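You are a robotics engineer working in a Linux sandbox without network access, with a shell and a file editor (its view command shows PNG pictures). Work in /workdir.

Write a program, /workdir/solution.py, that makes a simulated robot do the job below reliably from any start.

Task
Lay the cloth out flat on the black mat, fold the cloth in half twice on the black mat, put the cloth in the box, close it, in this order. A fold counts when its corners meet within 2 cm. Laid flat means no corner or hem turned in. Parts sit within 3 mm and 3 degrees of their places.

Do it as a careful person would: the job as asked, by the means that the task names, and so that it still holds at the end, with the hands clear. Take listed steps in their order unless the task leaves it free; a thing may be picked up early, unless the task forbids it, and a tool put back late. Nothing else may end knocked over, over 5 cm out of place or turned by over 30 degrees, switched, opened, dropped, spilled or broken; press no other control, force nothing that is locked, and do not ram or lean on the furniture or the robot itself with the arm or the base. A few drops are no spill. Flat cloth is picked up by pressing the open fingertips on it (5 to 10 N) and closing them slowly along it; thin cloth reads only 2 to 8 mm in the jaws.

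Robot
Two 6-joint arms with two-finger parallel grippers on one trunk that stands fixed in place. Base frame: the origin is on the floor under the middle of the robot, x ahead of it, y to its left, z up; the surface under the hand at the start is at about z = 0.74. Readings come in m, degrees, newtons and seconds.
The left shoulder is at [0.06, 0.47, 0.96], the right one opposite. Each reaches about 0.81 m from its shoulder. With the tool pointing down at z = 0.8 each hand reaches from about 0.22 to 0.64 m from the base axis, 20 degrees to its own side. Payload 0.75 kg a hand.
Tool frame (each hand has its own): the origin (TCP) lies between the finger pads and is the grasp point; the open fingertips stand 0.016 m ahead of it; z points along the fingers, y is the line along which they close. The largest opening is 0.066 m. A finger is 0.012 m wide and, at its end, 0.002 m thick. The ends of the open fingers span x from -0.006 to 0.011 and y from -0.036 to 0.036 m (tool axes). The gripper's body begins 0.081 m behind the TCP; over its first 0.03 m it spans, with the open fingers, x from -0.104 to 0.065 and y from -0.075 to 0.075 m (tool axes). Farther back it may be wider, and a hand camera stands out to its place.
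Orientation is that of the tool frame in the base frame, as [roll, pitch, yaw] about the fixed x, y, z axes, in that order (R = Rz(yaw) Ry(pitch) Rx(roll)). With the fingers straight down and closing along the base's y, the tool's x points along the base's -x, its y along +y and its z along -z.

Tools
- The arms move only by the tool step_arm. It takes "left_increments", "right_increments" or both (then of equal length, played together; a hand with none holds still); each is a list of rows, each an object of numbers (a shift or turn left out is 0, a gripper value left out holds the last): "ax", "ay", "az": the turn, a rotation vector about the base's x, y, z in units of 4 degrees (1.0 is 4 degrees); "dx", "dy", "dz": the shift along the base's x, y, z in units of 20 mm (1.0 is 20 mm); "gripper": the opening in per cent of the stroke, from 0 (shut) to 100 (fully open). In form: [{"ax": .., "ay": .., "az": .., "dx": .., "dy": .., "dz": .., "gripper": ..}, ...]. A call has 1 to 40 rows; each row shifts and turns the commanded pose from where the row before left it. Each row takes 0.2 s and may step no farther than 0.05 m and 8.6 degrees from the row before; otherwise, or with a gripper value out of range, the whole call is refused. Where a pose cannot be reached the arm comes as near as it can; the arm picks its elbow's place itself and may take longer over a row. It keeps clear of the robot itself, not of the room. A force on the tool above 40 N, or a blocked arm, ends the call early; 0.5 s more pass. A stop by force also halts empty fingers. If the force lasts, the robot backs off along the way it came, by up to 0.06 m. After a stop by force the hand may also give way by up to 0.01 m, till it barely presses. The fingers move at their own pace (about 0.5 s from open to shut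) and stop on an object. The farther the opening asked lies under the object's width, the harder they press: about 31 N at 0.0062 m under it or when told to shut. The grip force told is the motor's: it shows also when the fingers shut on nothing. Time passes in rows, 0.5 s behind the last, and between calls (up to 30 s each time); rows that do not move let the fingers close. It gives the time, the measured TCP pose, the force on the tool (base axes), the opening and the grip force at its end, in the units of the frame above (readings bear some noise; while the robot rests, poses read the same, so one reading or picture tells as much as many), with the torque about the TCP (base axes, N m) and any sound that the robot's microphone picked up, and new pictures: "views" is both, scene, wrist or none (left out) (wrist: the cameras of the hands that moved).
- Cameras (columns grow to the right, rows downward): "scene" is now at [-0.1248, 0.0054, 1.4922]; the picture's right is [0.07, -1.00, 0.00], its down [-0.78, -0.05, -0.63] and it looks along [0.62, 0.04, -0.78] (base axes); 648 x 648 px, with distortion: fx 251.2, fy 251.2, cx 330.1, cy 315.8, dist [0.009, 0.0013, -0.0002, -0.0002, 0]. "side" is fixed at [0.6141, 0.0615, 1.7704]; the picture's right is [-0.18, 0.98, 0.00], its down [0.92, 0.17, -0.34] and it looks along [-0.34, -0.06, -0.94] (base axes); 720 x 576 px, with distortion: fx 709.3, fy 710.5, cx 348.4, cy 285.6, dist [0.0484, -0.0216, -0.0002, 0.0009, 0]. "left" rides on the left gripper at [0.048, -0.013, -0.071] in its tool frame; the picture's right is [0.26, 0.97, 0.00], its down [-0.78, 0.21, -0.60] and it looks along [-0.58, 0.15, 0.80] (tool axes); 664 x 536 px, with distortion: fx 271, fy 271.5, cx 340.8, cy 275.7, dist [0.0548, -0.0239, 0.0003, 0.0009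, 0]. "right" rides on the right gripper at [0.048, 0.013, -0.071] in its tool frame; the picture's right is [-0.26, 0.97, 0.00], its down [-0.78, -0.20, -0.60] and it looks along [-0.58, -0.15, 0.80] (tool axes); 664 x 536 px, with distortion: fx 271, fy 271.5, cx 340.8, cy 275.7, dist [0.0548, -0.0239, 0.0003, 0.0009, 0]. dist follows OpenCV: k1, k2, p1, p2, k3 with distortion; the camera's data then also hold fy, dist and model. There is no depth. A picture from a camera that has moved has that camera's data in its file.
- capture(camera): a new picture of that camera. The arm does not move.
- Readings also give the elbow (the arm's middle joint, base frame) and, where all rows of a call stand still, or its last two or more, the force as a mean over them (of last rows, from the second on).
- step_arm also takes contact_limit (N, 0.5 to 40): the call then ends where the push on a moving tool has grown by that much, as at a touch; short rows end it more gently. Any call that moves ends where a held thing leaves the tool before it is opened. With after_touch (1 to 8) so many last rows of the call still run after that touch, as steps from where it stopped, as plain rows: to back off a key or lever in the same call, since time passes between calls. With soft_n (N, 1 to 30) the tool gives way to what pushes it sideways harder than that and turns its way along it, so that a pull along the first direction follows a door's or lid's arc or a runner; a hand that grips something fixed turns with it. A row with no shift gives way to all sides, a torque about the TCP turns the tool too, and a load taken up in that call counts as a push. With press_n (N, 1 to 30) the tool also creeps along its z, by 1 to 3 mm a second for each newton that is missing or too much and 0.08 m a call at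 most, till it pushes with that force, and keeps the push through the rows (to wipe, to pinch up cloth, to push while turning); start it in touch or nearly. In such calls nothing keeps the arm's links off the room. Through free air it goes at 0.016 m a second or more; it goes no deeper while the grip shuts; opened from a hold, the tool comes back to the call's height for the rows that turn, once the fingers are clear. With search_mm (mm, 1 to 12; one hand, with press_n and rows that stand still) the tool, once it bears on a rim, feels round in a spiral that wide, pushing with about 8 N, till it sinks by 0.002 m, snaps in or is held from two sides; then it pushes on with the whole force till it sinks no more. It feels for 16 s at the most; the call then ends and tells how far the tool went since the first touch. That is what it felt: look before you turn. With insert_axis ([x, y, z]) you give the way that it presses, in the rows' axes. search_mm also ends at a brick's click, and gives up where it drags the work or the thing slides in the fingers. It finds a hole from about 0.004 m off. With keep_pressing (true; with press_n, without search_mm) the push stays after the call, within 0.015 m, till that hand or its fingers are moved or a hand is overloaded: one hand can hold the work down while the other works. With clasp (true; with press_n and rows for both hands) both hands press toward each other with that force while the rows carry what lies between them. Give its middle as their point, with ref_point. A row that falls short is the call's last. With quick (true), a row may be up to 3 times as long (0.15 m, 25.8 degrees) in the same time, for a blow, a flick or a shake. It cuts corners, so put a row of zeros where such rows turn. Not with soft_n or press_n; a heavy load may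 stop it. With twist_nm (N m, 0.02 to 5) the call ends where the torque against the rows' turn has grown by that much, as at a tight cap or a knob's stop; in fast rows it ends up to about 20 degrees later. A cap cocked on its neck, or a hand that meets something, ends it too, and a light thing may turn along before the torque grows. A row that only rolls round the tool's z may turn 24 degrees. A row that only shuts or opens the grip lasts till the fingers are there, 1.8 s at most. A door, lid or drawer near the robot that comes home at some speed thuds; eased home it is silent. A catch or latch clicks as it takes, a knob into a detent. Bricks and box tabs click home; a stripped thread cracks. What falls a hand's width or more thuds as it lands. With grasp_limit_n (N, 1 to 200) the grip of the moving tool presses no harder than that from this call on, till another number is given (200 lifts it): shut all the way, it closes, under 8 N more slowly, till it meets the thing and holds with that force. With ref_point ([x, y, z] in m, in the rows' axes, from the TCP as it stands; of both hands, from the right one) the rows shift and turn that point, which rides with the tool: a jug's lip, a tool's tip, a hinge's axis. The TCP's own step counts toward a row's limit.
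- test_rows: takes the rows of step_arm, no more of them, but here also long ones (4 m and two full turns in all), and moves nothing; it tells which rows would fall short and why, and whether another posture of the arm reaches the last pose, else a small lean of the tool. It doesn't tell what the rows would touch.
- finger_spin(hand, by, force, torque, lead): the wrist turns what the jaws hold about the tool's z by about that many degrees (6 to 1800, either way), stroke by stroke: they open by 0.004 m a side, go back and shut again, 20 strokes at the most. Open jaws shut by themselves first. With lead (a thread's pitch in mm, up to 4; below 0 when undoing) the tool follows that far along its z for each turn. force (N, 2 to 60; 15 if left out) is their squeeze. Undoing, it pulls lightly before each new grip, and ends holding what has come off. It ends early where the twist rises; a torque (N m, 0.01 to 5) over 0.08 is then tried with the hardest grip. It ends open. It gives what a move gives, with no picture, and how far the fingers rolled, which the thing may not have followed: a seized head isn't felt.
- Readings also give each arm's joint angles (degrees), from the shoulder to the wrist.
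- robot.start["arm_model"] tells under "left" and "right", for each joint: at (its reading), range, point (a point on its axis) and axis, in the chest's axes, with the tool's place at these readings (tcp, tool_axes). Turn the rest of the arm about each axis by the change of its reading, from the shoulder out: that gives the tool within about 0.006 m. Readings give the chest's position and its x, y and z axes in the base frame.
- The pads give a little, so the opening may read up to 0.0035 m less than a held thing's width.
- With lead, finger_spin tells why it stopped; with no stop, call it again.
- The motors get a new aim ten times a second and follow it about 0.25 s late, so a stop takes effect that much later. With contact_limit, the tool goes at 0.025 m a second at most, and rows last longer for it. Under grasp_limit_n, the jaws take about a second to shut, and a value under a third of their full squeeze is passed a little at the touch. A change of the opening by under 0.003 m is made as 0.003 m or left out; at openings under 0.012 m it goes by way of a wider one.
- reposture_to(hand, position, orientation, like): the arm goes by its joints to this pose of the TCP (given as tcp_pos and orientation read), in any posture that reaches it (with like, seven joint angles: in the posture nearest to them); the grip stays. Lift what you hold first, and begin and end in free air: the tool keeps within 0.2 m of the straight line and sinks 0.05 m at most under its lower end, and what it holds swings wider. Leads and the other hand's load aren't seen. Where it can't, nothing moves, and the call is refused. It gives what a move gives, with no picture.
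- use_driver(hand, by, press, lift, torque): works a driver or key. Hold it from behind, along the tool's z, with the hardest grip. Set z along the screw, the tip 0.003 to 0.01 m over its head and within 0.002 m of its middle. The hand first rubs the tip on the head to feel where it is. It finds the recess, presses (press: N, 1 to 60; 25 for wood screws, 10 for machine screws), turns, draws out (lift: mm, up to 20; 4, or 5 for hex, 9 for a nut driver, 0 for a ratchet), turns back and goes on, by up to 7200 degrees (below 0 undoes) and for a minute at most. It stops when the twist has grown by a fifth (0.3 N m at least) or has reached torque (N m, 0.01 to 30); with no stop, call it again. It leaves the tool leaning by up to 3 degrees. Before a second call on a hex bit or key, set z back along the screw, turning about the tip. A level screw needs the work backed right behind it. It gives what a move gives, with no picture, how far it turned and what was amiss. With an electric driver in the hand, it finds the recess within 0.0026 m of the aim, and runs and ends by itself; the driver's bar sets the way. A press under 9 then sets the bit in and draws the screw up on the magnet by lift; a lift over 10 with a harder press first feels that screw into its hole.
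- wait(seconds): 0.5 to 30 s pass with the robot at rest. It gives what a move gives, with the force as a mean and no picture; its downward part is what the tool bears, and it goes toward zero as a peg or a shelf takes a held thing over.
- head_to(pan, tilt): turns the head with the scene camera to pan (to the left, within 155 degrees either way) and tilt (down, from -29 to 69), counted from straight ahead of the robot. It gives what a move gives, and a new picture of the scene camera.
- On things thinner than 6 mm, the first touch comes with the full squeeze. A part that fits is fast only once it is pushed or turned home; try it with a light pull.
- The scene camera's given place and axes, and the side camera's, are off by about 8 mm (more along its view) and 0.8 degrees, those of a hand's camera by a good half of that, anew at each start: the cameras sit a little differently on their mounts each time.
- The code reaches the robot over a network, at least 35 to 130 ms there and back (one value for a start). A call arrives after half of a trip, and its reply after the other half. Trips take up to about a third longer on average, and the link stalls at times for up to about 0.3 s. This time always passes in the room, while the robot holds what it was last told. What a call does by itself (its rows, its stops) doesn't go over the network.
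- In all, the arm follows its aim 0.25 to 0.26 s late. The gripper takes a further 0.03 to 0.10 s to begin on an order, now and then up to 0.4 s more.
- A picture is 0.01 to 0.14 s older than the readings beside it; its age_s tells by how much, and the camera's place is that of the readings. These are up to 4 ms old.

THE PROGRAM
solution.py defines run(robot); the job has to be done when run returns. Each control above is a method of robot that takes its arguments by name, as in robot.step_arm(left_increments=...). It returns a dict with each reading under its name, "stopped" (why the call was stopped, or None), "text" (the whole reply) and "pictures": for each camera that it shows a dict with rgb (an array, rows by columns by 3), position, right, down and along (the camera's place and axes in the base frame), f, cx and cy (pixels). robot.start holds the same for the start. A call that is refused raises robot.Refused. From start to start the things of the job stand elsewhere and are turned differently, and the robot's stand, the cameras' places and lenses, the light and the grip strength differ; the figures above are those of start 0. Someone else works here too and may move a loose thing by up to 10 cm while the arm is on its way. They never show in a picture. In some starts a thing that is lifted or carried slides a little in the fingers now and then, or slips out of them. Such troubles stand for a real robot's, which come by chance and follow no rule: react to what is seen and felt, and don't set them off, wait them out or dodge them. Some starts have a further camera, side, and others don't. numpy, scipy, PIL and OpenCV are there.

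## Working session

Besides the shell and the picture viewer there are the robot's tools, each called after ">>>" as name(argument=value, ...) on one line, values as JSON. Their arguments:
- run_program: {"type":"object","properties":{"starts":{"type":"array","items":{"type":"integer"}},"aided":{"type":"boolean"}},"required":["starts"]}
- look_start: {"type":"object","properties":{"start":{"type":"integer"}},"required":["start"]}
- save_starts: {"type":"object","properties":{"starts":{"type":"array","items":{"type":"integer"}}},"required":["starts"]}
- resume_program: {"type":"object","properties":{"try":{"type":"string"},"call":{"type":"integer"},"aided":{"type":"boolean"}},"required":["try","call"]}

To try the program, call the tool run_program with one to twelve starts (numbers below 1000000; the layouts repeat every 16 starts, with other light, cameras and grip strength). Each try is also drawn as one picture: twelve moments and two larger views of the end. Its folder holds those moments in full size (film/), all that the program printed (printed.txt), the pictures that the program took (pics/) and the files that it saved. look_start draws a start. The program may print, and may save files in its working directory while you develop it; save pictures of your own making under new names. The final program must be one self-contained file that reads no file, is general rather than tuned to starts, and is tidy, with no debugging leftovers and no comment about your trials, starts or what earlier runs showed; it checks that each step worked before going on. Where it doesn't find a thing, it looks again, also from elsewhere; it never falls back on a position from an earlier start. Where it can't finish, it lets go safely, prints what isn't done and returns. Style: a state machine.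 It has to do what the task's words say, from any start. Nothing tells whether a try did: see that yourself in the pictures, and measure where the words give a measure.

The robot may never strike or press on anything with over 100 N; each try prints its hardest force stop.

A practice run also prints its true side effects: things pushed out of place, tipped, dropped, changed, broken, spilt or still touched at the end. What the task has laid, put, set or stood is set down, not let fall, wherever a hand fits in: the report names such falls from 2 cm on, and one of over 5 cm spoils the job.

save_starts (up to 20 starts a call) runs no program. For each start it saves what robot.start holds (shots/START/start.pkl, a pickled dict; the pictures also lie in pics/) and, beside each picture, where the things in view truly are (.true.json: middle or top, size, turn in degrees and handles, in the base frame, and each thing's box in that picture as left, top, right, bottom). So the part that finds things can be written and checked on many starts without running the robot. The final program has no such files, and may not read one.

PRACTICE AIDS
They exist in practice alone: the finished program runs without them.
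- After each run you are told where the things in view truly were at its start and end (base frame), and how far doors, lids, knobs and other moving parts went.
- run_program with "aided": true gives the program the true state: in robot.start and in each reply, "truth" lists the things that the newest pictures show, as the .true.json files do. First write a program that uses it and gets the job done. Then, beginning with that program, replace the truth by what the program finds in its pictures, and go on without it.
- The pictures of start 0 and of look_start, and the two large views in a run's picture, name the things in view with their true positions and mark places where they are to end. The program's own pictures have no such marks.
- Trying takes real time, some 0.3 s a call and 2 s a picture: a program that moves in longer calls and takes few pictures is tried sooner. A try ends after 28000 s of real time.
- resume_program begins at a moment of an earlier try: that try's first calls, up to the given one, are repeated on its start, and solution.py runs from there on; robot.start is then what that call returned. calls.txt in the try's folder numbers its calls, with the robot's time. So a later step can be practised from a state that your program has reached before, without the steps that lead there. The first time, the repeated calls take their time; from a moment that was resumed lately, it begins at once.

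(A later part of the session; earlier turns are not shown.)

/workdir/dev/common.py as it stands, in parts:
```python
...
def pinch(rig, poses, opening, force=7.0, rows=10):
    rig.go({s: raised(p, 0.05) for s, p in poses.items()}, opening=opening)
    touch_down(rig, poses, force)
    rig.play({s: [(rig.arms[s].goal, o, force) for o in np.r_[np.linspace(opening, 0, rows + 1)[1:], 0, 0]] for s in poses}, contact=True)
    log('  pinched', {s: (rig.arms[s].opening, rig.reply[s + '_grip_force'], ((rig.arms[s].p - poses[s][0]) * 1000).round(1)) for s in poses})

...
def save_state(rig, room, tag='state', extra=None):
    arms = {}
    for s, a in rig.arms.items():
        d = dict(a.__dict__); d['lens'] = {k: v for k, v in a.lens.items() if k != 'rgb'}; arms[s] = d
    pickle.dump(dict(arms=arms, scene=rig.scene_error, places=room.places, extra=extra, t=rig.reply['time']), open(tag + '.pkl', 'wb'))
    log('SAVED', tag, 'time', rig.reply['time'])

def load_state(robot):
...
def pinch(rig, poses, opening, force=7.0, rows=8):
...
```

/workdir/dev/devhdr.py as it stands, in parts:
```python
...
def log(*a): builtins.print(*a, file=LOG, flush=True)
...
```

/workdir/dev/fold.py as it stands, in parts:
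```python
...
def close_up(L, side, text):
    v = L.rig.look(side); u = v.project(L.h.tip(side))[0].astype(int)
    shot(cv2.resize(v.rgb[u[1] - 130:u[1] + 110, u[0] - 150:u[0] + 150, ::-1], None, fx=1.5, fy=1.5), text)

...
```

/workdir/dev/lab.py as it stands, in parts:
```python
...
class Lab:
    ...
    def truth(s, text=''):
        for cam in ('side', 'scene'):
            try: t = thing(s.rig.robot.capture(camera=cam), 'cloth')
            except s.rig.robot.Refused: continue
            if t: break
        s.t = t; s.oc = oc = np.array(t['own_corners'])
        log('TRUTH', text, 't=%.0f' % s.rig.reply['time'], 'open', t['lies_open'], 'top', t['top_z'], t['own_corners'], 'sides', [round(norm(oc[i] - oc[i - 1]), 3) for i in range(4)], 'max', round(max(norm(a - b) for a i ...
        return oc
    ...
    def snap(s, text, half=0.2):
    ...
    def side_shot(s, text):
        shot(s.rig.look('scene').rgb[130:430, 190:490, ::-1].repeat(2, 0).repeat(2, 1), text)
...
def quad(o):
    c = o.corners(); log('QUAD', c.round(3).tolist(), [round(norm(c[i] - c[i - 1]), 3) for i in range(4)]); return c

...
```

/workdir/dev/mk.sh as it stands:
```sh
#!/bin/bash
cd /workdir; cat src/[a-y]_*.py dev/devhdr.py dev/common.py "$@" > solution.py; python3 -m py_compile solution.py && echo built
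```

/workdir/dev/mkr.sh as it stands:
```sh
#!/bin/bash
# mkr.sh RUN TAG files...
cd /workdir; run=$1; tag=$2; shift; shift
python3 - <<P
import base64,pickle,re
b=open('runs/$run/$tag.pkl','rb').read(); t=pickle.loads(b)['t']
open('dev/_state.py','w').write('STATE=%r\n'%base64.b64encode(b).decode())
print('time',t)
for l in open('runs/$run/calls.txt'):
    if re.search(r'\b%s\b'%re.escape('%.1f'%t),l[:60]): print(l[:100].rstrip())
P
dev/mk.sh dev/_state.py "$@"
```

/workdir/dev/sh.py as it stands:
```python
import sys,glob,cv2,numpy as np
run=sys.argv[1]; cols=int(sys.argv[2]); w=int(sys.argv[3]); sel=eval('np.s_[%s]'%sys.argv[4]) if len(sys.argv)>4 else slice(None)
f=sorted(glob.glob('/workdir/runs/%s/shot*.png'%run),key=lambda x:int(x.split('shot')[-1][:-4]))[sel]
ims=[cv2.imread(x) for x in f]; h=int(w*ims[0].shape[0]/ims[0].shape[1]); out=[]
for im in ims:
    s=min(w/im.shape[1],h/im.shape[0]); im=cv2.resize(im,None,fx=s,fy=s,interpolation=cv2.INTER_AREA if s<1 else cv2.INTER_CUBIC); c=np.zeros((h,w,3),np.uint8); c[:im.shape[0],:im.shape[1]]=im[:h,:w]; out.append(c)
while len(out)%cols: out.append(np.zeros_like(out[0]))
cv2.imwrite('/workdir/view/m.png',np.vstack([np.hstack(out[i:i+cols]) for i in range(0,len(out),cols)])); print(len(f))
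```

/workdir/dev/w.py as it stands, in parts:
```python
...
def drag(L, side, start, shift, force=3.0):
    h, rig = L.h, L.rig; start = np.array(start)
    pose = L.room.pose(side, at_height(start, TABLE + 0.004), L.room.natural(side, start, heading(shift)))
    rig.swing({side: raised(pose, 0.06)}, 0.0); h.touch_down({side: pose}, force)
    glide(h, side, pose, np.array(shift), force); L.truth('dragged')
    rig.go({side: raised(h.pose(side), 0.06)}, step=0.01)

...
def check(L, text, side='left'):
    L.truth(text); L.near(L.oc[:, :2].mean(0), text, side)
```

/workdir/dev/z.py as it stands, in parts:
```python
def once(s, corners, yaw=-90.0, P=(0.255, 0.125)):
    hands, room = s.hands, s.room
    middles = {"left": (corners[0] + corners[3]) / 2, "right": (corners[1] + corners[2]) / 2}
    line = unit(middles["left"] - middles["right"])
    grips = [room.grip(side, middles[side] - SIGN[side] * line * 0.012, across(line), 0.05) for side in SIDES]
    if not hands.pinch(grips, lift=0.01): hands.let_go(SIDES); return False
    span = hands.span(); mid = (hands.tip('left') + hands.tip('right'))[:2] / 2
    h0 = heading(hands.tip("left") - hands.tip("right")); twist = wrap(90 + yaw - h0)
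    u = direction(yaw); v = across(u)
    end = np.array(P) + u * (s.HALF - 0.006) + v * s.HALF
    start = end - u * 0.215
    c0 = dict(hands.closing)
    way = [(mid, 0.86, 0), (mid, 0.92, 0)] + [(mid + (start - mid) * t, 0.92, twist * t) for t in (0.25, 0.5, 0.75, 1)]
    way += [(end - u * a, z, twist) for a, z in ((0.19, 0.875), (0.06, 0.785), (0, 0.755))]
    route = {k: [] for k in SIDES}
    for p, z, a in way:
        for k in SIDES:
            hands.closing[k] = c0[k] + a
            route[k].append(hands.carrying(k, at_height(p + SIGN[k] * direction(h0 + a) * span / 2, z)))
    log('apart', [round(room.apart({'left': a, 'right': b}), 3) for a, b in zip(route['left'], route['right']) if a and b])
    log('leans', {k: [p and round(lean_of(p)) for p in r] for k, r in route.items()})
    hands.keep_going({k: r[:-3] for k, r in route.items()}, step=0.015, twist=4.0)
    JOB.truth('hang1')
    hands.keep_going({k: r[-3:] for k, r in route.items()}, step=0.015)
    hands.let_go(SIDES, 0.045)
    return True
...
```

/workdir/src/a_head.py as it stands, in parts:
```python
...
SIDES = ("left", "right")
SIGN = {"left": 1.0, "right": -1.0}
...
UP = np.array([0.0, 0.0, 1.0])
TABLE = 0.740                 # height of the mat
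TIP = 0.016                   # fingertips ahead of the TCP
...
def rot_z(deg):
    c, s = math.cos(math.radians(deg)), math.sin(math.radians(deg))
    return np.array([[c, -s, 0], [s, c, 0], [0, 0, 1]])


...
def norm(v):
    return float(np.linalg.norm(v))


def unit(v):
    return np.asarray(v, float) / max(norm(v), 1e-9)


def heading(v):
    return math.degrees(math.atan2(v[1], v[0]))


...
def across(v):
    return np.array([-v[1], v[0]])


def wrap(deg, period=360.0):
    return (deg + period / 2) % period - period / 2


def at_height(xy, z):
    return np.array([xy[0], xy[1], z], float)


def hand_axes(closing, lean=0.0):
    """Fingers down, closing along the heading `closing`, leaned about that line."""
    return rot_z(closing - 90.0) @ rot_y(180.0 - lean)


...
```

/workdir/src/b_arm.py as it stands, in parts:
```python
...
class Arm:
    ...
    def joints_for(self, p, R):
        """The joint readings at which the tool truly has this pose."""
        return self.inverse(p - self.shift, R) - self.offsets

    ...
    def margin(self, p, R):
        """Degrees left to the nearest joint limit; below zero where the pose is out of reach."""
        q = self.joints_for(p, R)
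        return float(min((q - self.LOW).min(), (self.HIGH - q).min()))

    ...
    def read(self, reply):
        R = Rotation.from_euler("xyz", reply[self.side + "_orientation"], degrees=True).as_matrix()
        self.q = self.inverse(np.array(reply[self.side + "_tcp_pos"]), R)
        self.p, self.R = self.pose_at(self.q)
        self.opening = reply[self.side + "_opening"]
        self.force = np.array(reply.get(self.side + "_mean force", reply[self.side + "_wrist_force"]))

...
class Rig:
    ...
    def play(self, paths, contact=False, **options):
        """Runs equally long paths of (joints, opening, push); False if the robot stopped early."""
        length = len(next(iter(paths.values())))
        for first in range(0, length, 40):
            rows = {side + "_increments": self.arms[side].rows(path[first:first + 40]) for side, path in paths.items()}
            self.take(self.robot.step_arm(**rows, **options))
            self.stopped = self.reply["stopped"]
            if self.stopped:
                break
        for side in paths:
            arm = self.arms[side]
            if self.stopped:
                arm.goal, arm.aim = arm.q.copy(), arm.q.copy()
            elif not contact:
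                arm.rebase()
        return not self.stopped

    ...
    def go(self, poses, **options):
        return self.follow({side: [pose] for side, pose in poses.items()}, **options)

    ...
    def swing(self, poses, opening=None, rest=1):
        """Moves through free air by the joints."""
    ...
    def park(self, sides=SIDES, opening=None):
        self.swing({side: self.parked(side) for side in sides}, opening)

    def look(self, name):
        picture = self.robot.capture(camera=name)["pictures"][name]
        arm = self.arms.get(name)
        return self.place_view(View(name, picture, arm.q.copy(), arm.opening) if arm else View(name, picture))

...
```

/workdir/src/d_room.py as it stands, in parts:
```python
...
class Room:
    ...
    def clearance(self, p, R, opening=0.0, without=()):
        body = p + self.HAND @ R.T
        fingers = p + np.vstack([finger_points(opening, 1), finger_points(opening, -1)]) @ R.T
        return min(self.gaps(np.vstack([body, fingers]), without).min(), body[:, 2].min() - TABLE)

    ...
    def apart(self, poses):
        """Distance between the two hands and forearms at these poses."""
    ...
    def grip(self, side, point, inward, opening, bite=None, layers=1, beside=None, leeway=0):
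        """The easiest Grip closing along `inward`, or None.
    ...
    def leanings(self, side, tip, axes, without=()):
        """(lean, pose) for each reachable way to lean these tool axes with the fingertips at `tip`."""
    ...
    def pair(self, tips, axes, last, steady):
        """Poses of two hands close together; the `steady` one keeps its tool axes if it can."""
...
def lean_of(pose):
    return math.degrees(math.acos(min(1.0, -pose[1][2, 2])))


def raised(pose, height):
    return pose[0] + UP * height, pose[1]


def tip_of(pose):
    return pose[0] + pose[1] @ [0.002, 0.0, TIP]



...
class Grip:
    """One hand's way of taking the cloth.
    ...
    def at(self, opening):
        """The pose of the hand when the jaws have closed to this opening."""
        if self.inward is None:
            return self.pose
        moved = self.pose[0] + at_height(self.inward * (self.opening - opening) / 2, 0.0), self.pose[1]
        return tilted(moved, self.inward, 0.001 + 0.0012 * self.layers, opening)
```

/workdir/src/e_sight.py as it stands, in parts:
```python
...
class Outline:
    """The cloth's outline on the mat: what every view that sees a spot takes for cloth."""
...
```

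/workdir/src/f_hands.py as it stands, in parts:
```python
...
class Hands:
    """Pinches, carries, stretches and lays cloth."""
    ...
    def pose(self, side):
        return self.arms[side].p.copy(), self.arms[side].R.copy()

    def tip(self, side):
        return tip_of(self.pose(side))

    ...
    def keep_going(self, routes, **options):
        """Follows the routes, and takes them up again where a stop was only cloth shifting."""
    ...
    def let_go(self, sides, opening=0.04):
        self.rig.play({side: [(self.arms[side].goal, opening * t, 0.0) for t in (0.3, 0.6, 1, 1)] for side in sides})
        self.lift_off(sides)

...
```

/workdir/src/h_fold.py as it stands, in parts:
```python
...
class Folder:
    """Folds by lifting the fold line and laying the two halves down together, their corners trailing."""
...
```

View /workdir/view/m.png

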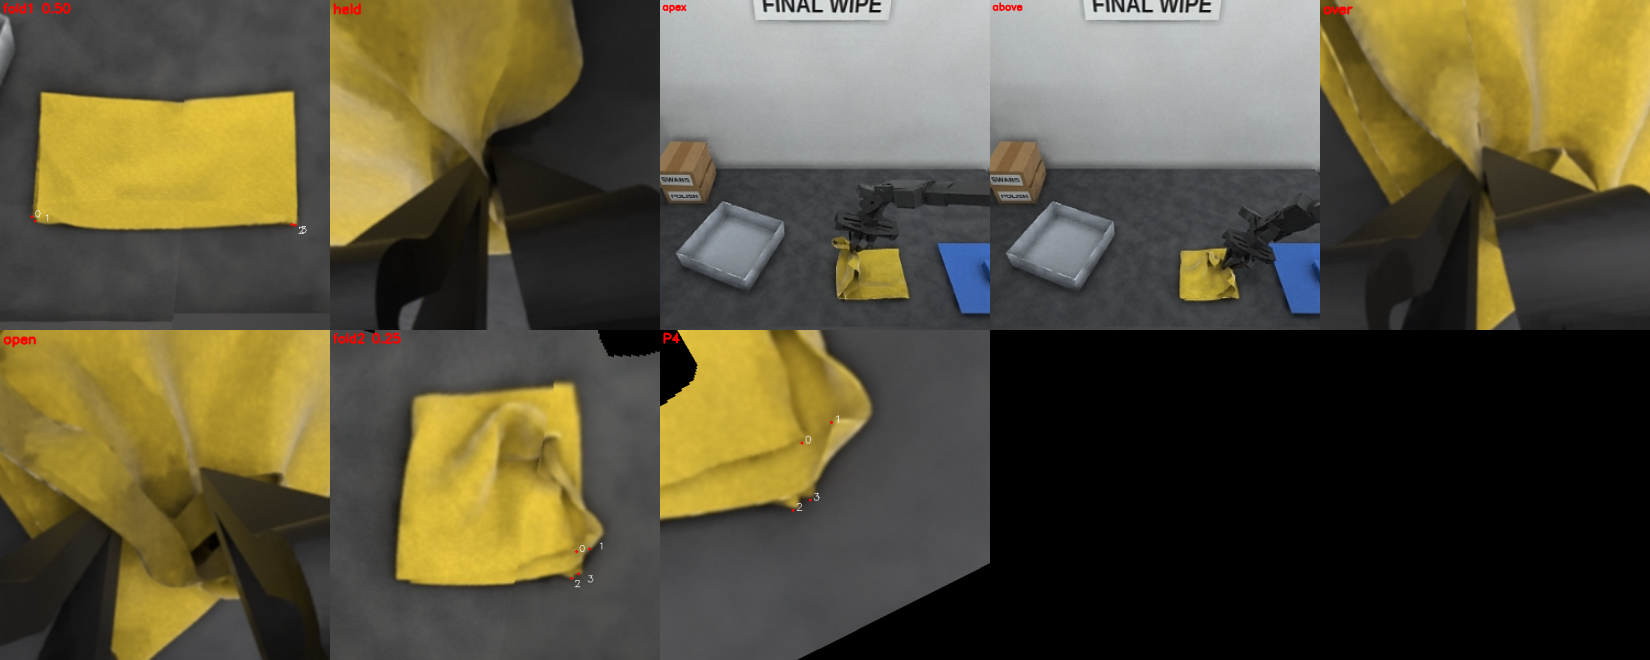

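```bash
cd /workdir; cat > dev/u.py <<'P'
def twice(self, near, far, inset=0.005, shift=0.0, travel=0.22, end=0.30, y=None, way_sign=-1):
    hands, room = self.hands, self.room
    line = unit(far - near); along = across(line) * np.sign(across(line)[0] + 1e-3 * across(line)[1])
    hems = room.grip("left", near + line * inset + along * shift, across(line), 0.05)
    fold = room.grip("right", far - line * 0.008 + along * shift, across(line), 0.05)
    log('grips', [(round(g.closing), round(lean_of(g.pose))) for g in (hems, fold)], room.apart({'left': hems.pose, 'right': fold.pose}))
    self.rig.park(["left"])
    if not hands.pinch([fold], lift=0.004): hands.let_go(['right']); return False
    aside = [pose for _, pose in room.leanings("right", hands.tip("right"), fold.pose[1])
             if min(room.apart({"right": pose, "left": raised(hems.at(opening), height)})
                    for opening, height in ((hems.opening, 0.05), (hems.opening, 0.0), (0.0, 0.0))) > 0.015]
    hands.keep_going({"right": aside[:1]})
    if not hands.pinch([hems], lift=0.02): hands.let_go(SIDES); return False
    JOB.close_up('left', 'hems %.4f' % self.rig.arms['left'].opening); JOB.truth('held')
    tips = {"left": tip_of(hems.at(0.0)), "right": tip_of(fold.pose)}
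    axes = {"left": hems.at(0.0)[1], "right": fold.pose[1]}
    middle = (tips["left"] + tips["right"]) / 2
    twist = wrap(90.0 - heading(tips["left"] - tips["right"]))
    y = middle[1] if y is None else y
    top, start = at_height(middle, 0.93), np.array([end - way_sign * travel, y, 0.93])
    way = [(at_height(middle, 0.79), 0.0), (top, 0.0)] + [(top + (start - top) * t, twist * t) for t in (0.25, 0.5, 0.75, 1.0)]
    way += [(np.array([end - way_sign * x, y, z]), twist) for x, z in ((travel - 0.03, 0.875), (0.06, 0.785), (0, 0.76))]
    route = [{side: hands.pose(side) for side in SIDES}]
    for point, angle in way:
        route.append(room.pair({side: point + rot_z(angle) @ ((tips[side] - middle) * [1, 1, 0]) for side in SIDES},
                               {side: rot_z(angle) @ axes[side] for side in SIDES}, route[-1], steady="left"))
    log('  leans', [[round(lean_of(b[k])) for k in SIDES] for b in route])
    for part in (route[1:-3], route[-3:]):
        hands.keep_going({side: [poses[side] for poses in part] for side in SIDES}, step=0.015, twist=4.0, rest=3)
        JOB.truth('fold2 %s' % [self.rig.arms[k].opening for k in SIDES]); JOB.side_shot('f2')
    hands.let_go(SIDES, 0.035)
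    return True
Folder.twice = twice

def edge_at(L, p, out):
    o = Outline([L.rig.look('left')]); q = o.rim[np.abs((o.rim - p) @ across(out)) < 0.02]; q = q[np.abs((q - p) @ out) < 0.03]
    return p + out * np.median((q - p) @ out)
P
cat > dev/e24.py <<'P'
def run(robot):
    global JOB
    rig, room, _ = load_state(robot); JOB = L = Lab(rig, room); F = Folder(rig, room, L.h); L.snap('fold1')
    c = quad(Outline(L.views, 0.004)); M, C = (c[0] + c[3]) / 2, (c[1] + c[2]) / 2; line = unit(C - M)
    L.near(M, 'M')
    drag(L, 'left', M + line * 0.022, line * 0.014, 5.0); L.near(M, 'M dragged'); M = edge_at(L, M, -line)
    rig.park(); save_state(rig, room, 'dr', (M, C))
    F.twice(M, C); L.snap('fold2', 0.14); check(L, 'T'); rig.park(); save_state(rig, room, 'f2')
P
dev/mkr.sh 035_start7 f1 dev/lab.py dev/z.py dev/w.py dev/v.py dev/u.py dev/e24.py
```

```text
time 505.0
294 505.0 s step_arm
295 505.0 s capture
built
```

>>> resume_program(try="035_start7", call=296, aided=true)

```text
start 7: the program ran to its end; ended at 595 s after 63 calls; force stops 0; side effects: none; picture: runs/042_start7/film.png
truly, at the start (base frame, m): cloth middle [0.44, -0.002, 0.765], its own corners [[0.339, 0.046, 0.741], [0.424, -0.017, 0.741], [0.452, -0.08, 0.758], [0.436, 0.087, 0.741]], 22% lying open; black mat top [0.483, -0.02, 0.74], turned -90.0 degrees; box top [0.452, 0.231, 0.744], turned 157.0 degrees; cloth box middle [0.452, 0.231, 0.77], turned 157.0 degrees; box lid middle [0.443, -0.403, 0.759], turned -180.0 degrees
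truly, at the end (base frame, m): cloth middle [0.415, 0.028, 0.744], its own corners [[0.577, 0.087, 0.741], [0.558, 0.094, 0.741], [0.269, 0.105, 0.749], [0.263, 0.106, 0.741]], 48% lying open; black mat top [0.483, -0.02, 0.74], turned -90.0 degrees; box top [0.41, 0.386, 0.744], turned 158.0 degrees; cloth box middle [0.41, 0.386, 0.77], turned 158.0 degrees; box lid middle [0.358, -0.471, 0.759], turned -180.0 degrees; swabs carton middle [0.723, 0.433, 0.845], turned -92.0 degrees
```

```bash
cd /workdir; dev/lg runs/042_start7/log.txt | cut -c1-220; python3 dev/sh.py 042_start7 4 400
```

```text
TRUTH fold1 t=509 open 0.5 top 0.759 [[0.577, 0.092, 0.741], [0.571, 0.107, 0.741], [0.258, 0.115, 0.746], [0.262, 0.114, 0.741]] sides [0.316, 0.016, 0.313, 0.006] max 0.32
QUAD [[0.259, 0.113], [0.255, -0.04], [0.574, -0.04], [0.579, 0.117]] [0.32, 0.153, 0.319, 0.157]
 rub {'left': [-2.7, -2.9, 3.4, 0.0, 7]}
 rub {'left': [-1.8, -0.5, 3.4, 0.0, 8]}
 rub {'left': [-1.2, -0.5, 3.4, 0.0, 4]}
TRUTH dragged t=531 open 0.49 top 0.757 [[0.577, 0.092, 0.741], [0.566, 0.107, 0.741], [0.263, 0.117, 0.748], [0.263, 0.114, 0.741]] sides [0.315, 0.019, 0.303, 0.008] max 0.315
SAVED dr time 539.5
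grips [(-2, 0), (178, 0)] 0.0
 rub {'right': [-2.3, 1.6, -3.5, 0.025, 12]}
 rub {'right': [-0.3, 2.2, -3.2, 0.0074, 6]}
 rub {'right': [-0.8, 1.8, -3.1, 0.0074, 14]}
 PINCH {'right': (0.0019, 0)}
 rub {'left': [-3.8, -18.9, -315.0, 0.0252, -3]}
 rub {'left': [0.4, -0.4, -298.0, 0.0, -5]}
 rub {'left': [0.4, -0.3, -298.0, 0.0, -6]}
 PINCH {'left': (0.0, 0)}
TRUTH fold2 t=581 open 0.48 top 0.765 [[0.577, 0.087, 0.741], [0.558, 0.094, 0.741], [0.269, 0.105, 0.749], [0.263, 0.106, 0.741]] sides [0.315, 0.02, 0.289, 0.01] max 0.315
TRUTH T t=586 open 0.48 top 0.765 [[0.577, 0.087, 0.741], [0.558, 0.094, 0.741], [0.269, 0.105, 0.749], [0.263, 0.106, 0.741]] sides [0.315, 0.02, 0.289, 0.01] max 0.315
SAVED f2 time 594.5
5
```

View /workdir/view/m.png

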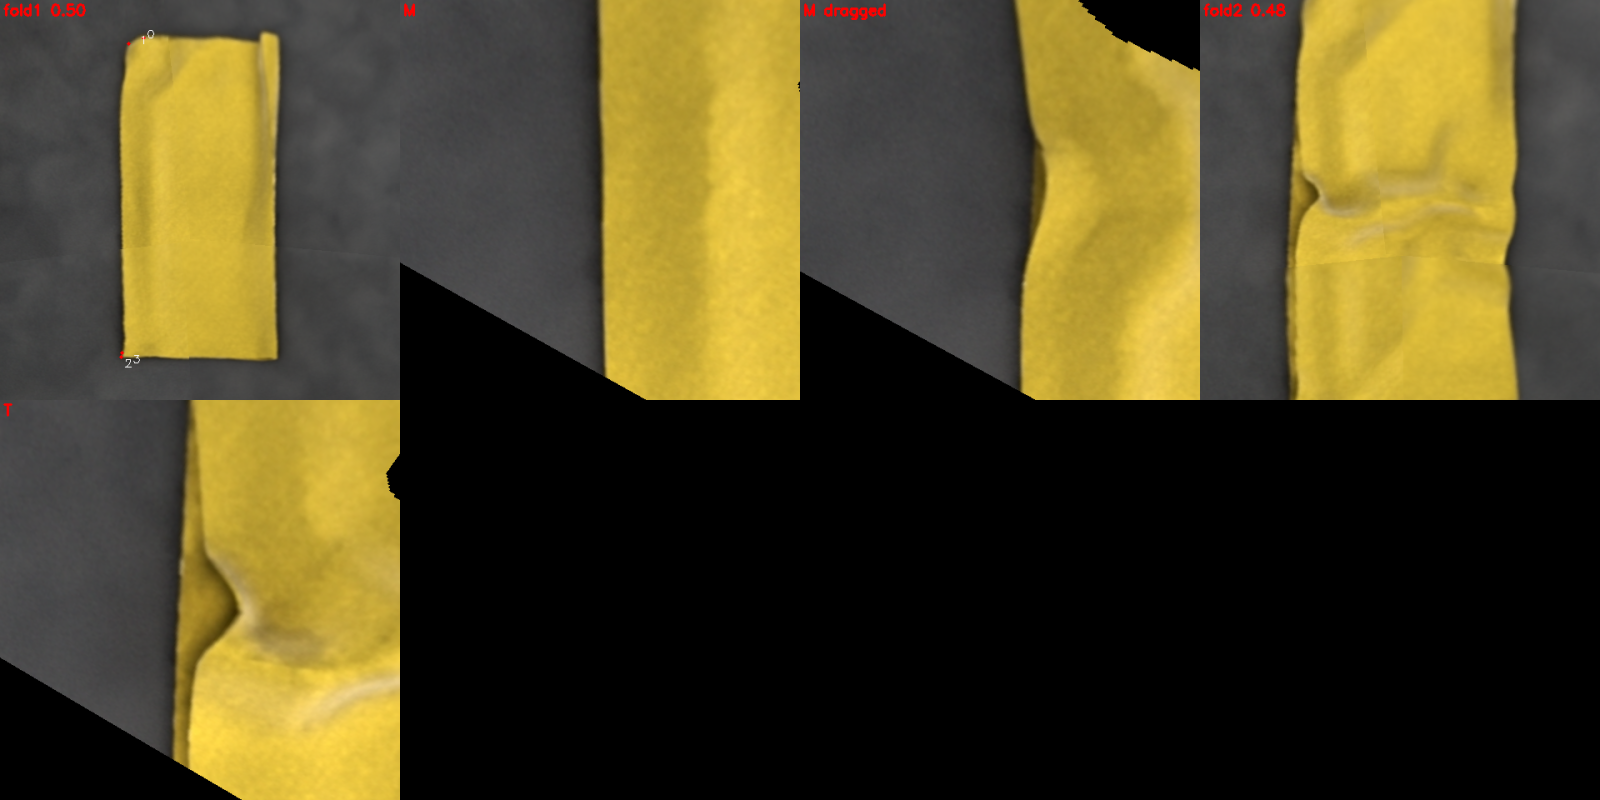

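```bash
cd /workdir; sed -n 322,345p runs/042_start7/calls.txt | cut -c1-200; ls runs/042_start7 runs/042_start7/film
```

```text
322 536.1 s capture
323 536.3 s capture
324 539.5 s step_arm
325 540.5 s step_arm
326 543.8 s step_arm
327 544.6 s step_arm
328 546.1 s step_arm
329 547.5 s step_arm
330 548.5 s step_arm
331 550.2 s step_arm
332 556.4 s step_arm
333 557.3 s step_arm
334 558.8 s step_arm
335 561.8 s step_arm
336 562.5 s step_arm
337 563.3 s step_arm
338 564.0 s step_arm
339 564.8 s step_arm
340 565.8 s step_arm
341 567.4 s step_arm
342 568.7 s step_arm
343 569.7 s step_arm
344 574.0 s step_arm
345 575.6 s step_arm
runs/042_start7:
calls.txt
dr.pkl
f2.pkl
film
film.png
log.txt
pics
printed.txt
shot01.png
shot02.png
shot03.png
shot04.png
shot05.png
snap01.pkl
snap02.pkl
solution.py

runs/042_start7/film:
00_505s.png
01_505s.png
02_533s.png
03_533s.png
04_533s.png
05_562s.png
06_562s.png
07_594s.png
08_594s.png
09_594s.png
10_595s.png
11_595s.png
```

View /workdir/runs/042_start7/film.png

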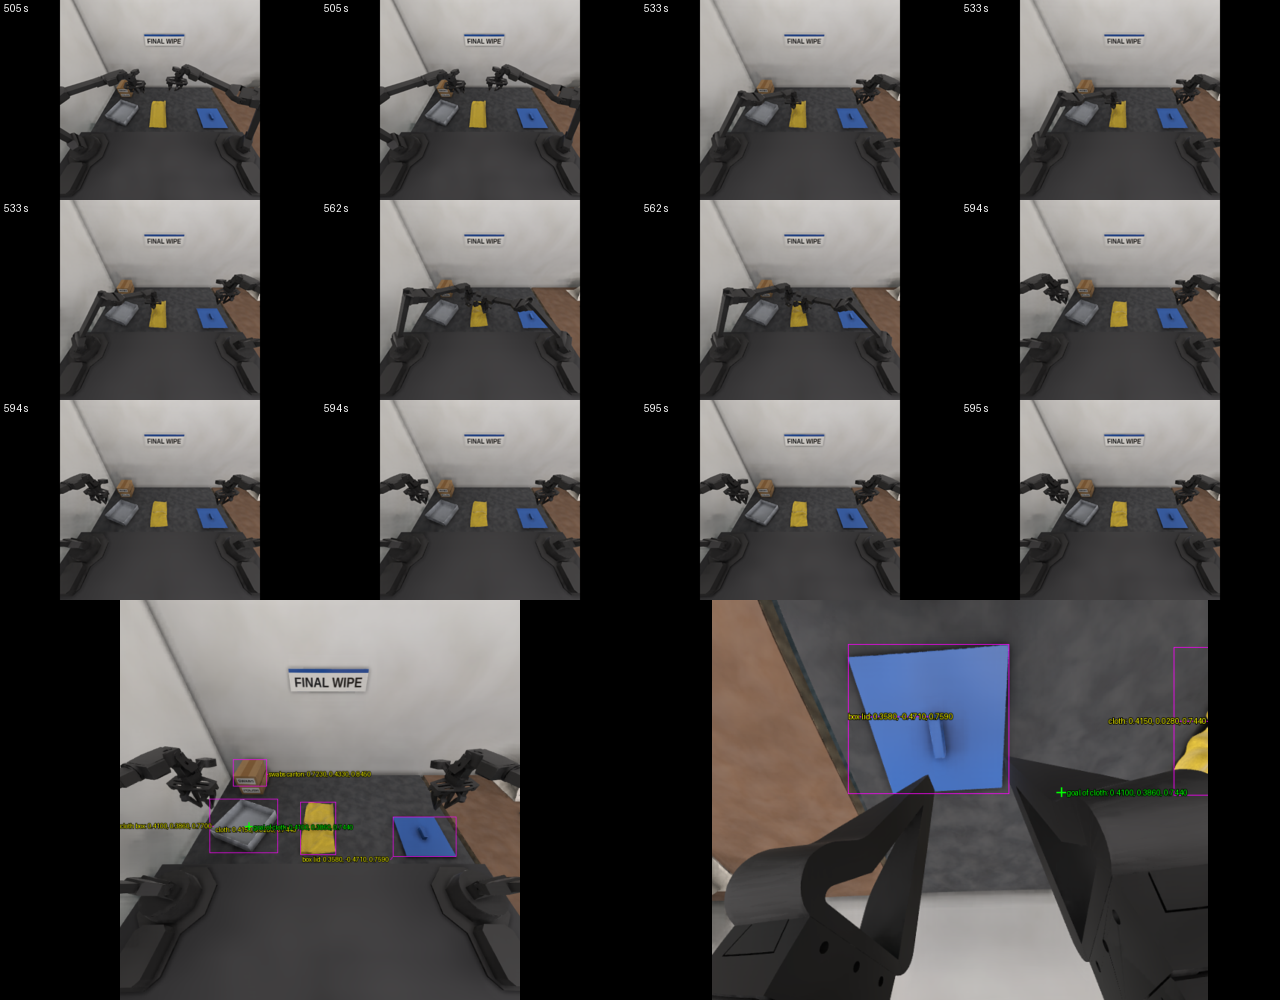

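```bash
cd /workdir; python3 - <<'P'
s=open('src/b_arm.py').read()
s=s.replace("""            if self.stopped:
                break
        for side in paths:""","""            if self.stopped:
                log('   STOP t=%.0f' % self.reply['time'], self.stopped[:150])  #dev
                break
        for side in paths:""")
open('src/b_arm.py','w').write(s)
P
cat > dev/u.py <<'P'
def level_poses(room, side, point, closing, opening):
    arm, out = room.rig.arms[side], []
    for flip in (0, 180):
        for lean in range(-36, 37, 3):
            R = hand_axes(closing + flip, lean)
            p = at_height(point, TABLE) - R @ [0.002, 0.0, TIP] + UP * 0.007 * abs(math.sin(math.radians(lean)))
            if arm.margin(p, R) > 2.5 and arm.margin(p + UP * 0.06, R) > 2.5 and room.clearance(p, R, opening) > 0.006: out.append((abs(lean), (p, R), closing + flip))
    return out

def both(room, points, closings, opening, gap=0.03):
    opts = {k: level_poses(room, k, points[k], closings[k], opening) for k in SIDES}
    for _, a, b in sorted(((a[0] ** 2 + b[0] ** 2, a, b) for a in opts['left'] for b in opts['right']), key=lambda x: x[0]):
        if room.apart({'left': a[1], 'right': b[1]}) > gap:
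            return [Grip('left', a[1], a[2], opening, None, 1), Grip('right', b[1], b[2], opening, None, 1)]

def approach(self, grips):
    if len(grips) == 2 and norm(grips[0].pose[0] - grips[1].pose[0]) < 0.25:
        w = unit(grips[0].pose[0] - grips[1].pose[0])
        self.rig.swing({g.side: (g.pose[0] + UP * 0.1 + w * SIGN[g.side] * 0.06, g.pose[1]) for g in grips}, grips[0].opening, rest=0)
        self.rig.go({g.side: raised(g.at(g.opening), 0.06) for g in grips}, rest=0)
    else:
        self.rig.swing({grip.side: raised(grip.at(grip.opening), 0.10) for grip in grips}, max(grip.opening for grip in grips), rest=0)
Hands.approach = approach

def twice(self, near, far, inset=0.005, fin=0.006, shift=0.0, travel=0.22, end=0.30, y=None, way_sign=-1, opening=0.05):
    hands, room = self.hands, self.room
    line = unit(far - near); along = across(line) * np.sign(across(line)[0] + 1e-3 * across(line)[1])
    grips = both(room, {'left': near + line * inset + along * shift, 'right': far - line * fin + along * shift}, {k: heading(along) for k in SIDES}, opening)
    log('grips', [(round(g.closing), round(lean_of(g.pose)), self.rig.arms[g.side].joints_for(*g.pose).round()) for g in grips], room.apart({g.side: g.pose for g in grips}))
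    if not hands.pinch(grips, lift=0.025): hands.let_go(SIDES); return False
    JOB.close_up('left', 'hems %.4f' % self.rig.arms['left'].opening); JOB.close_up('right', 'fold %.4f' % self.rig.arms['right'].opening); JOB.truth('held')
    tips = {g.side: tip_of(g.pose) for g in grips}
    axes = {g.side: g.pose[1] for g in grips}
    middle = (tips["left"] + tips["right"]) / 2
    y = middle[1] if y is None else y
    top, start = at_height(middle, 0.93), np.array([end - way_sign * travel, y, 0.93])
    way = [at_height(middle, 0.79), top, start]
    way += [np.array([end - way_sign * x, y, z]) for x, z in ((travel - 0.03, 0.875), (0.06, 0.785), (0, 0.76))]
    route = [{side: hands.pose(side) for side in SIDES}]
    for point in way:
        route.append(room.pair({side: point + (tips[side] - middle) * [1, 1, 0] for side in SIDES}, axes, route[-1], steady="left"))
    log('  leans', [[round(lean_of(b[k])) for k in SIDES] for b in route])
    for part in (route[1:-3], route[-3:]):
        hands.keep_going({side: [poses[side] for poses in part] for side in SIDES}, step=0.015, twist=4.0, rest=3)
        JOB.truth('fold2 %s' % [self.rig.arms[k].opening for k in SIDES]); JOB.side_shot('f2')
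    hands.let_go(SIDES, 0.035)
    self.rig.go({k: (hands.pose(k)[0] + [0, SIGN[k] * 0.08, 0.03], hands.pose(k)[1]) for k in SIDES}, rest=0)
    return True
Folder.twice = twice

def edge_at(L, p, out):
    o = Outline([L.rig.look('left')]); q = o.rim[np.abs((o.rim - p) @ across(out)) < 0.02]; q = q[np.abs((q - p) @ out) < 0.03]
    return p + out * np.median((q - p) @ out)
P
cat > dev/e24.py <<'P'
def run(robot):
    global JOB
    rig, room, (M, C) = load_state(robot); JOB = L = Lab(rig, room); F = Folder(rig, room, L.h)
    F.twice(M, C, inset=0.002); L.snap('fold2', 0.14); check(L, 'T'); rig.park(); save_state(rig, room, 'f2')
P
dev/mkr.sh 042_start7 dr dev/lab.py dev/z.py dev/w.py dev/v.py dev/u.py dev/e24.py
```

```text
time 539.5
324 539.5 s step_arm
built
```

>>> resume_program(try="042_start7", call=324, aided=true)

```text
start 7: the program ran to its end; ended at 596 s after 36 calls; force stops 0; side effects: none; picture: runs/043_start7/film.png
truly, at the start (base frame, m): cloth middle [0.44, -0.002, 0.765], its own corners [[0.339, 0.046, 0.741], [0.424, -0.017, 0.741], [0.452, -0.08, 0.758], [0.436, 0.087, 0.741]], 22% lying open; black mat top [0.483, -0.02, 0.74], turned -90.0 degrees; box top [0.452, 0.231, 0.744], turned 157.0 degrees; cloth box middle [0.452, 0.231, 0.77], turned 157.0 degrees; box lid middle [0.443, -0.403, 0.759], turned -180.0 degrees
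truly, at the end (base frame, m): cloth middle [0.375, -0.006, 0.751], its own corners [[0.482, -0.009, 0.741], [0.432, 0.104, 0.741], [0.43, 0.085, 0.741], [0.455, -0.03, 0.741]], 33% lying open; black mat top [0.483, -0.02, 0.74], turned -90.0 degrees; box top [0.41, 0.386, 0.744], turned 158.0 degrees; cloth box middle [0.41, 0.386, 0.77], turned 158.0 degrees; box lid middle [0.358, -0.471, 0.759], turned -180.0 degrees; swabs carton middle [0.723, 0.433, 0.845], turned -92.0 degrees
```

```bash
cd /workdir; dev/lg runs/043_start7/log.txt | cut -c1-220; python3 dev/sh.py 043_start7 3 450
```

```text
grips [(178, 6, [-44., 56., 70., -5., 51., -124.]), (-2, 6, [50., 65., 52., 3., 58., 141.])] 0.0303
 STOP t=553 stopped in row 4 (right hand): the held thing left the tool; the commanded pose is now the measured one
 rub {'left': [-0.0, -1.6, -0.2, 0.0257, 2], 'right': [0.3, 0.8, -2.9, 0.0235, 3]}
 rub {'left': [0.7, 1.0, -0.0, 0.0019, 2], 'right': [1.4, -0.7, -3.1, 0.0084, 3]}
 rub {'left': [0.8, 0.8, 0.5, 0.0019, 7], 'right': [1.1, -0.6, -3.2, 0.0084, 3]}
 PINCH {'left': (0.0019, 6), 'right': (0.0019, 6)}
TRUTH held t=564 open 0.46 top 0.786 [[0.577, 0.088, 0.741], [0.552, 0.102, 0.741], [0.286, 0.1, 0.749], [0.267, 0.096, 0.741]] sides [0.31, 0.029, 0.266, 0.021] max 0.31
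 leans [[6, 6], [6, 6], [6, 6], [8, 16], [6, 10], [6, 6], [6, 6]]
TRUTH fold2 [0.0019, 0.0019] t=570 open 0.11 top 0.955 [[0.485, 0.013, 0.742], [0.518, 0.099, 0.803], [0.529, 0.091, 0.799], [0.482, -0.017, 0.741]] sides [0.03, 0.11, 0.014, 0.131] max 0.136
TRUTH fold2 [0.0019, 0.0019] t=575 open 0.3 top 0.796 [[0.482, -0.009, 0.741], [0.432, 0.104, 0.741], [0.43, 0.084, 0.742], [0.455, -0.03, 0.741]] sides [0.034, 0.124, 0.02, 0.117] max 0.136
TRUTH fold2 t=584 open 0.33 top 0.79 [[0.482, -0.009, 0.741], [0.432, 0.104, 0.741], [0.43, 0.085, 0.741], [0.455, -0.03, 0.741]] sides [0.034, 0.124, 0.019, 0.118] max 0.136
TRUTH T t=586 open 0.33 top 0.79 [[0.482, -0.009, 0.741], [0.432, 0.104, 0.741], [0.43, 0.085, 0.741], [0.455, -0.03, 0.741]] sides [0.034, 0.124, 0.019, 0.118] max 0.136
SAVED f2 time 595.9
6
```

View /workdir/view/m.png

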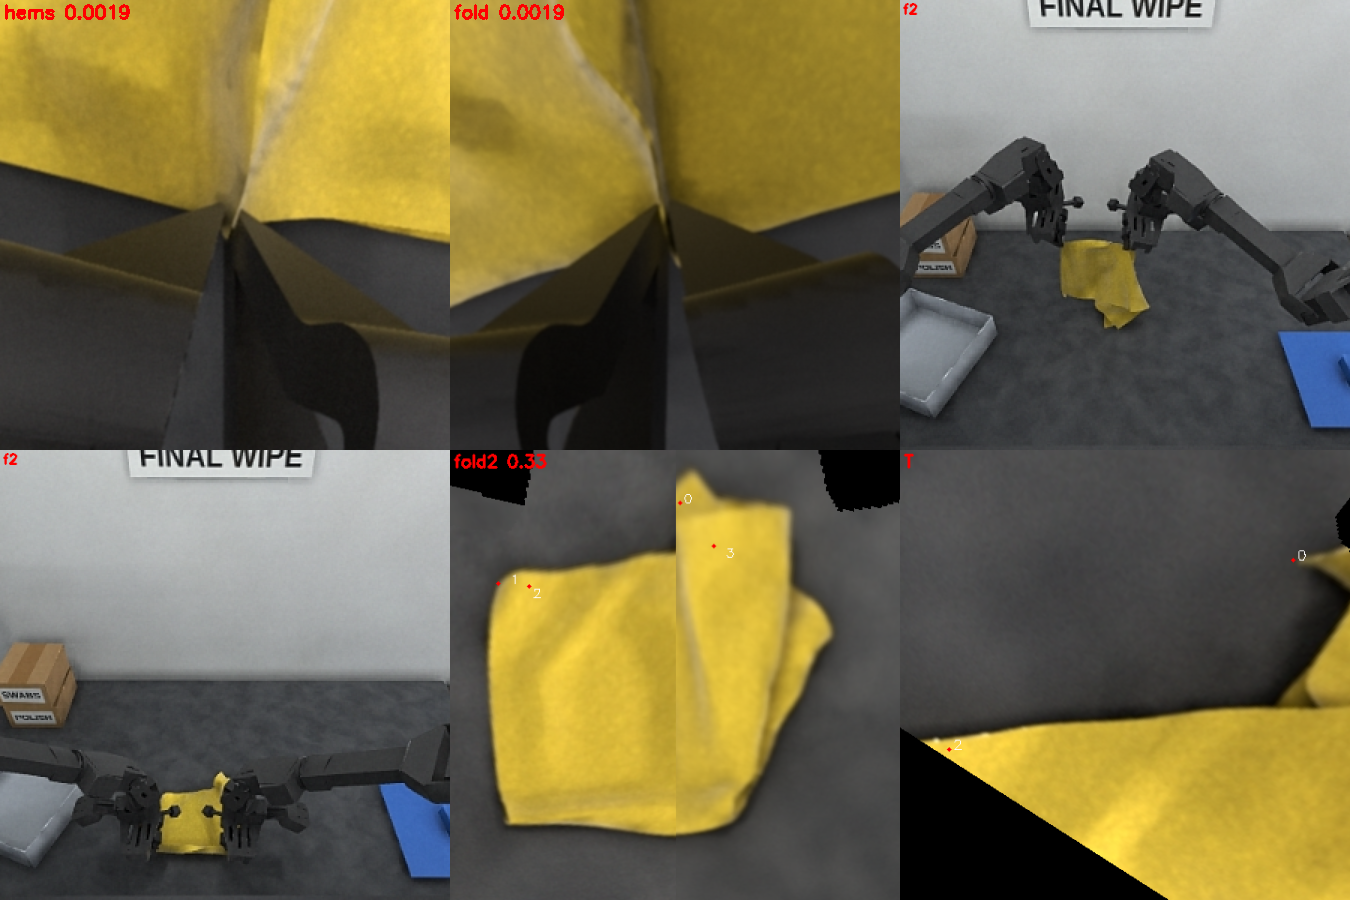

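```bash
cd /workdir; sed -i 's/def once(s, corners, yaw=-90.0, P=(0.255, 0.125)):/def once(s, corners, yaw=-90.0, P=(0.255, 0.125), offset=0.0):/; s/room.grip(side, middles\[side\] - SIGN\[side\] \* line \* 0.012, across(line), 0.05) for side in SIDES\]/room.grip(side, middles[side] - SIGN[side] * line * 0.012 + across(line) * offset, across(line), 0.05) for side in SIDES]/' dev/z.py
cat > dev/e25.py <<'P'
def run(robot):
    global JOB
    rig, room, _ = load_state(robot); JOB = L = Lab(rig, room); F = Folder(rig, room, L.h); L.snap('flat')
    F.once(quad(Outline(L.views)), P=(0.26, 0.15), offset=0.008); L.snap('fold1')
    c = quad(Outline(L.views, 0.003)); M, C = (c[0] + c[3]) / 2, (c[1] + c[2]) / 2; line = unit(C - M)
    L.near(M, 'M'); M = edge_at(L, M, -line)
    rig.park(); save_state(rig, room, 'f1', (M, C))
    F.twice(M, C, inset=0.005); L.snap('fold2', 0.14); check(L, 'T'); rig.park(); save_state(rig, room, 'f2')
P
ls runs/035_start7/*.pkl; dev/mkr.sh 035_start7 flat dev/lab.py dev/z.py dev/w.py dev/v.py dev/u.py dev/e25.py
```

```text
runs/035_start7/f1.pkl
runs/035_start7/flat.pkl
runs/035_start7/snap01.pkl
runs/035_start7/snap02.pkl
time 451.8
270 451.8 s step_arm
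271 451.8 s capture
built
```

>>> resume_program(try="035_start7", call=271, aided=true)

```text
start 7: the program ran to its end; ended at 566 s after 73 calls; force stops 0; side effects: none; picture: runs/044_start7/film.png
truly, at the start (base frame, m): cloth middle [0.44, -0.002, 0.765], its own corners [[0.339, 0.046, 0.741], [0.424, -0.017, 0.741], [0.452, -0.08, 0.758], [0.436, 0.087, 0.741]], 22% lying open; black mat top [0.483, -0.02, 0.74], turned -90.0 degrees; box top [0.452, 0.231, 0.744], turned 157.0 degrees; cloth box middle [0.452, 0.231, 0.77], turned 157.0 degrees; box lid middle [0.443, -0.403, 0.759], turned -180.0 degrees
truly, at the end (base frame, m): cloth middle [0.362, 0.076, 0.749], its own corners [[0.418, 0.166, 0.741], [0.451, 0.109, 0.741], [0.405, 0.167, 0.743], [0.441, 0.152, 0.743]], 27% lying open; black mat top [0.483, -0.02, 0.74], turned -90.0 degrees; box top [0.41, 0.386, 0.744], turned 158.0 degrees; cloth box middle [0.41, 0.386, 0.77], turned 158.0 degrees; box lid middle [0.358, -0.471, 0.759], turned -180.0 degrees; swabs carton middle [0.723, 0.433, 0.845], turned -92.0 degrees
```

```bash
cd /workdir; dev/lg runs/044_start7/log.txt | cut -c1-220; python3 dev/sh.py 044_start7 5 350
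```

```text
TRUTH flat t=456 open 1.0 top 0.755 [[0.583, 0.026, 0.749], [0.288, 0.015, 0.741], [0.281, -0.295, 0.741], [0.591, -0.28, 0.754]] sides [0.306, 0.295, 0.31, 0.311] max 0.441
QUAD [[0.27, 0.018], [0.282, -0.297], [0.595, -0.288], [0.587, 0.029]] [0.317, 0.315, 0.313, 0.317]
 STOP t=472 stopped in row 2 (right hand): the held thing left the tool; the commanded pose is now the measured one
 rub {'left': [-0.9, -2.2, 0.1, 0.025, 8], 'right': [0.1, 0.2, -3.6, 0.0247, -3]}
 rub {'left': [1.9, 1.5, -1.2, 0.0019, 2], 'right': [1.7, 0.3, -3.9, 0.0024, 0]}
 rub {'left': [0.5, 0.7, -1.3, 0.0019, 0], 'right': [1.0, 0.1, -3.6, 0.0024, 4]}
 PINCH {'left': (0.0019, 3), 'right': (0.0024, 0)}
apart [(0.076), (0.084), (0.076), (0.076), (0.079), (0.094), (0.09), (0.042), (0.025)]
leans {'left': [0, 6, 0, 0, 0, 0, 0, 18, 30], 'right': [0, 0, 0, 0, 3, 39, 30, 0, 0]}
TRUTH hang1 t=489 open 0.14 top 0.94 [[0.566, 0.197, 0.77], [0.576, 0.213, 0.809], [0.268, 0.245, 0.794], [0.264, 0.195, 0.789]] sides [0.303, 0.043, 0.31, 0.05] max 0.313
TRUTH fold1 t=502 open 0.51 top 0.756 [[0.567, 0.153, 0.741], [0.578, 0.117, 0.741], [0.268, 0.141, 0.754], [0.254, 0.135, 0.741]] sides [0.314, 0.038, 0.311, 0.02] max 0.324
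QUAD [[0.253, 0.136], [0.263, -0.018], [0.577, -0.004], [0.584, 0.159]] [0.332, 0.154, 0.315, 0.163]
SAVED f1 time 516.3
grips [(181, 3, [-41., 53., 76., -2., 50., -126.]), (1, 3, [52., 74., 34., 1., 70., 142.])] 0.0317
 STOP t=528 stopped in row 3 (left hand): the held thing left the tool; the commanded pose is now the measured one
 rub {'left': [1.5, 0.1, -0.2, 0.0247, -1], 'right': [0.2, -0.1, -2.9, 0.025, 2]}
 rub {'left': [-1.0, 0.1, -1.3, 0.0026, 3], 'right': [0.1, 0.7, -4.2, 0.0072, 2]}
 rub {'left': [-0.5, -0.5, -1.1, 0.0026, 0], 'right': [-0.2, 0.2, -4.6, 0.0072, 2]}
 PINCH {'left': (0.0026, 3), 'right': (0.0072, 3)}
TRUTH held t=533 open 0.45 top 0.793 [[0.542, 0.161, 0.741], [0.561, 0.122, 0.741], [0.303, 0.153, 0.746], [0.27, 0.14, 0.741]] sides [0.273, 0.043, 0.26, 0.036] max 0.292
 leans [[4, 4], [3, 3], [3, 7], [3, 22], [3, 14], [3, 3], [3, 3]]
TRUTH fold2 [0.0024, 0.0019] t=538 open 0.12 top 0.949 [[0.513, 0.142, 0.807], [0.545, 0.095, 0.788], [0.506, 0.153, 0.811], [0.518, 0.144, 0.78]] sides [0.028, 0.06, 0.074, 0.034] max 0.074
TRUTH fold2 [0.0024, 0.0019] t=544 open 0.25 top 0.776 [[0.417, 0.165, 0.741], [0.451, 0.109, 0.741], [0.405, 0.167, 0.743], [0.441, 0.152, 0.742]] sides [0.027, 0.066, 0.074, 0.039] max 0.074
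TRUTH fold2 t=553 open 0.27 top 0.775 [[0.418, 0.166, 0.741], [0.451, 0.109, 0.741], [0.405, 0.167, 0.743], [0.441, 0.152, 0.743]] sides [0.027, 0.066, 0.074, 0.039] max 0.074
TRUTH T t=556 open 0.27 top 0.775 [[0.418, 0.166, 0.741], [0.451, 0.109, 0.741], [0.405, 0.167, 0.743], [0.441, 0.152, 0.743]] sides [0.027, 0.066, 0.074, 0.039] max 0.074
SAVED f2 time 565.7
9
```

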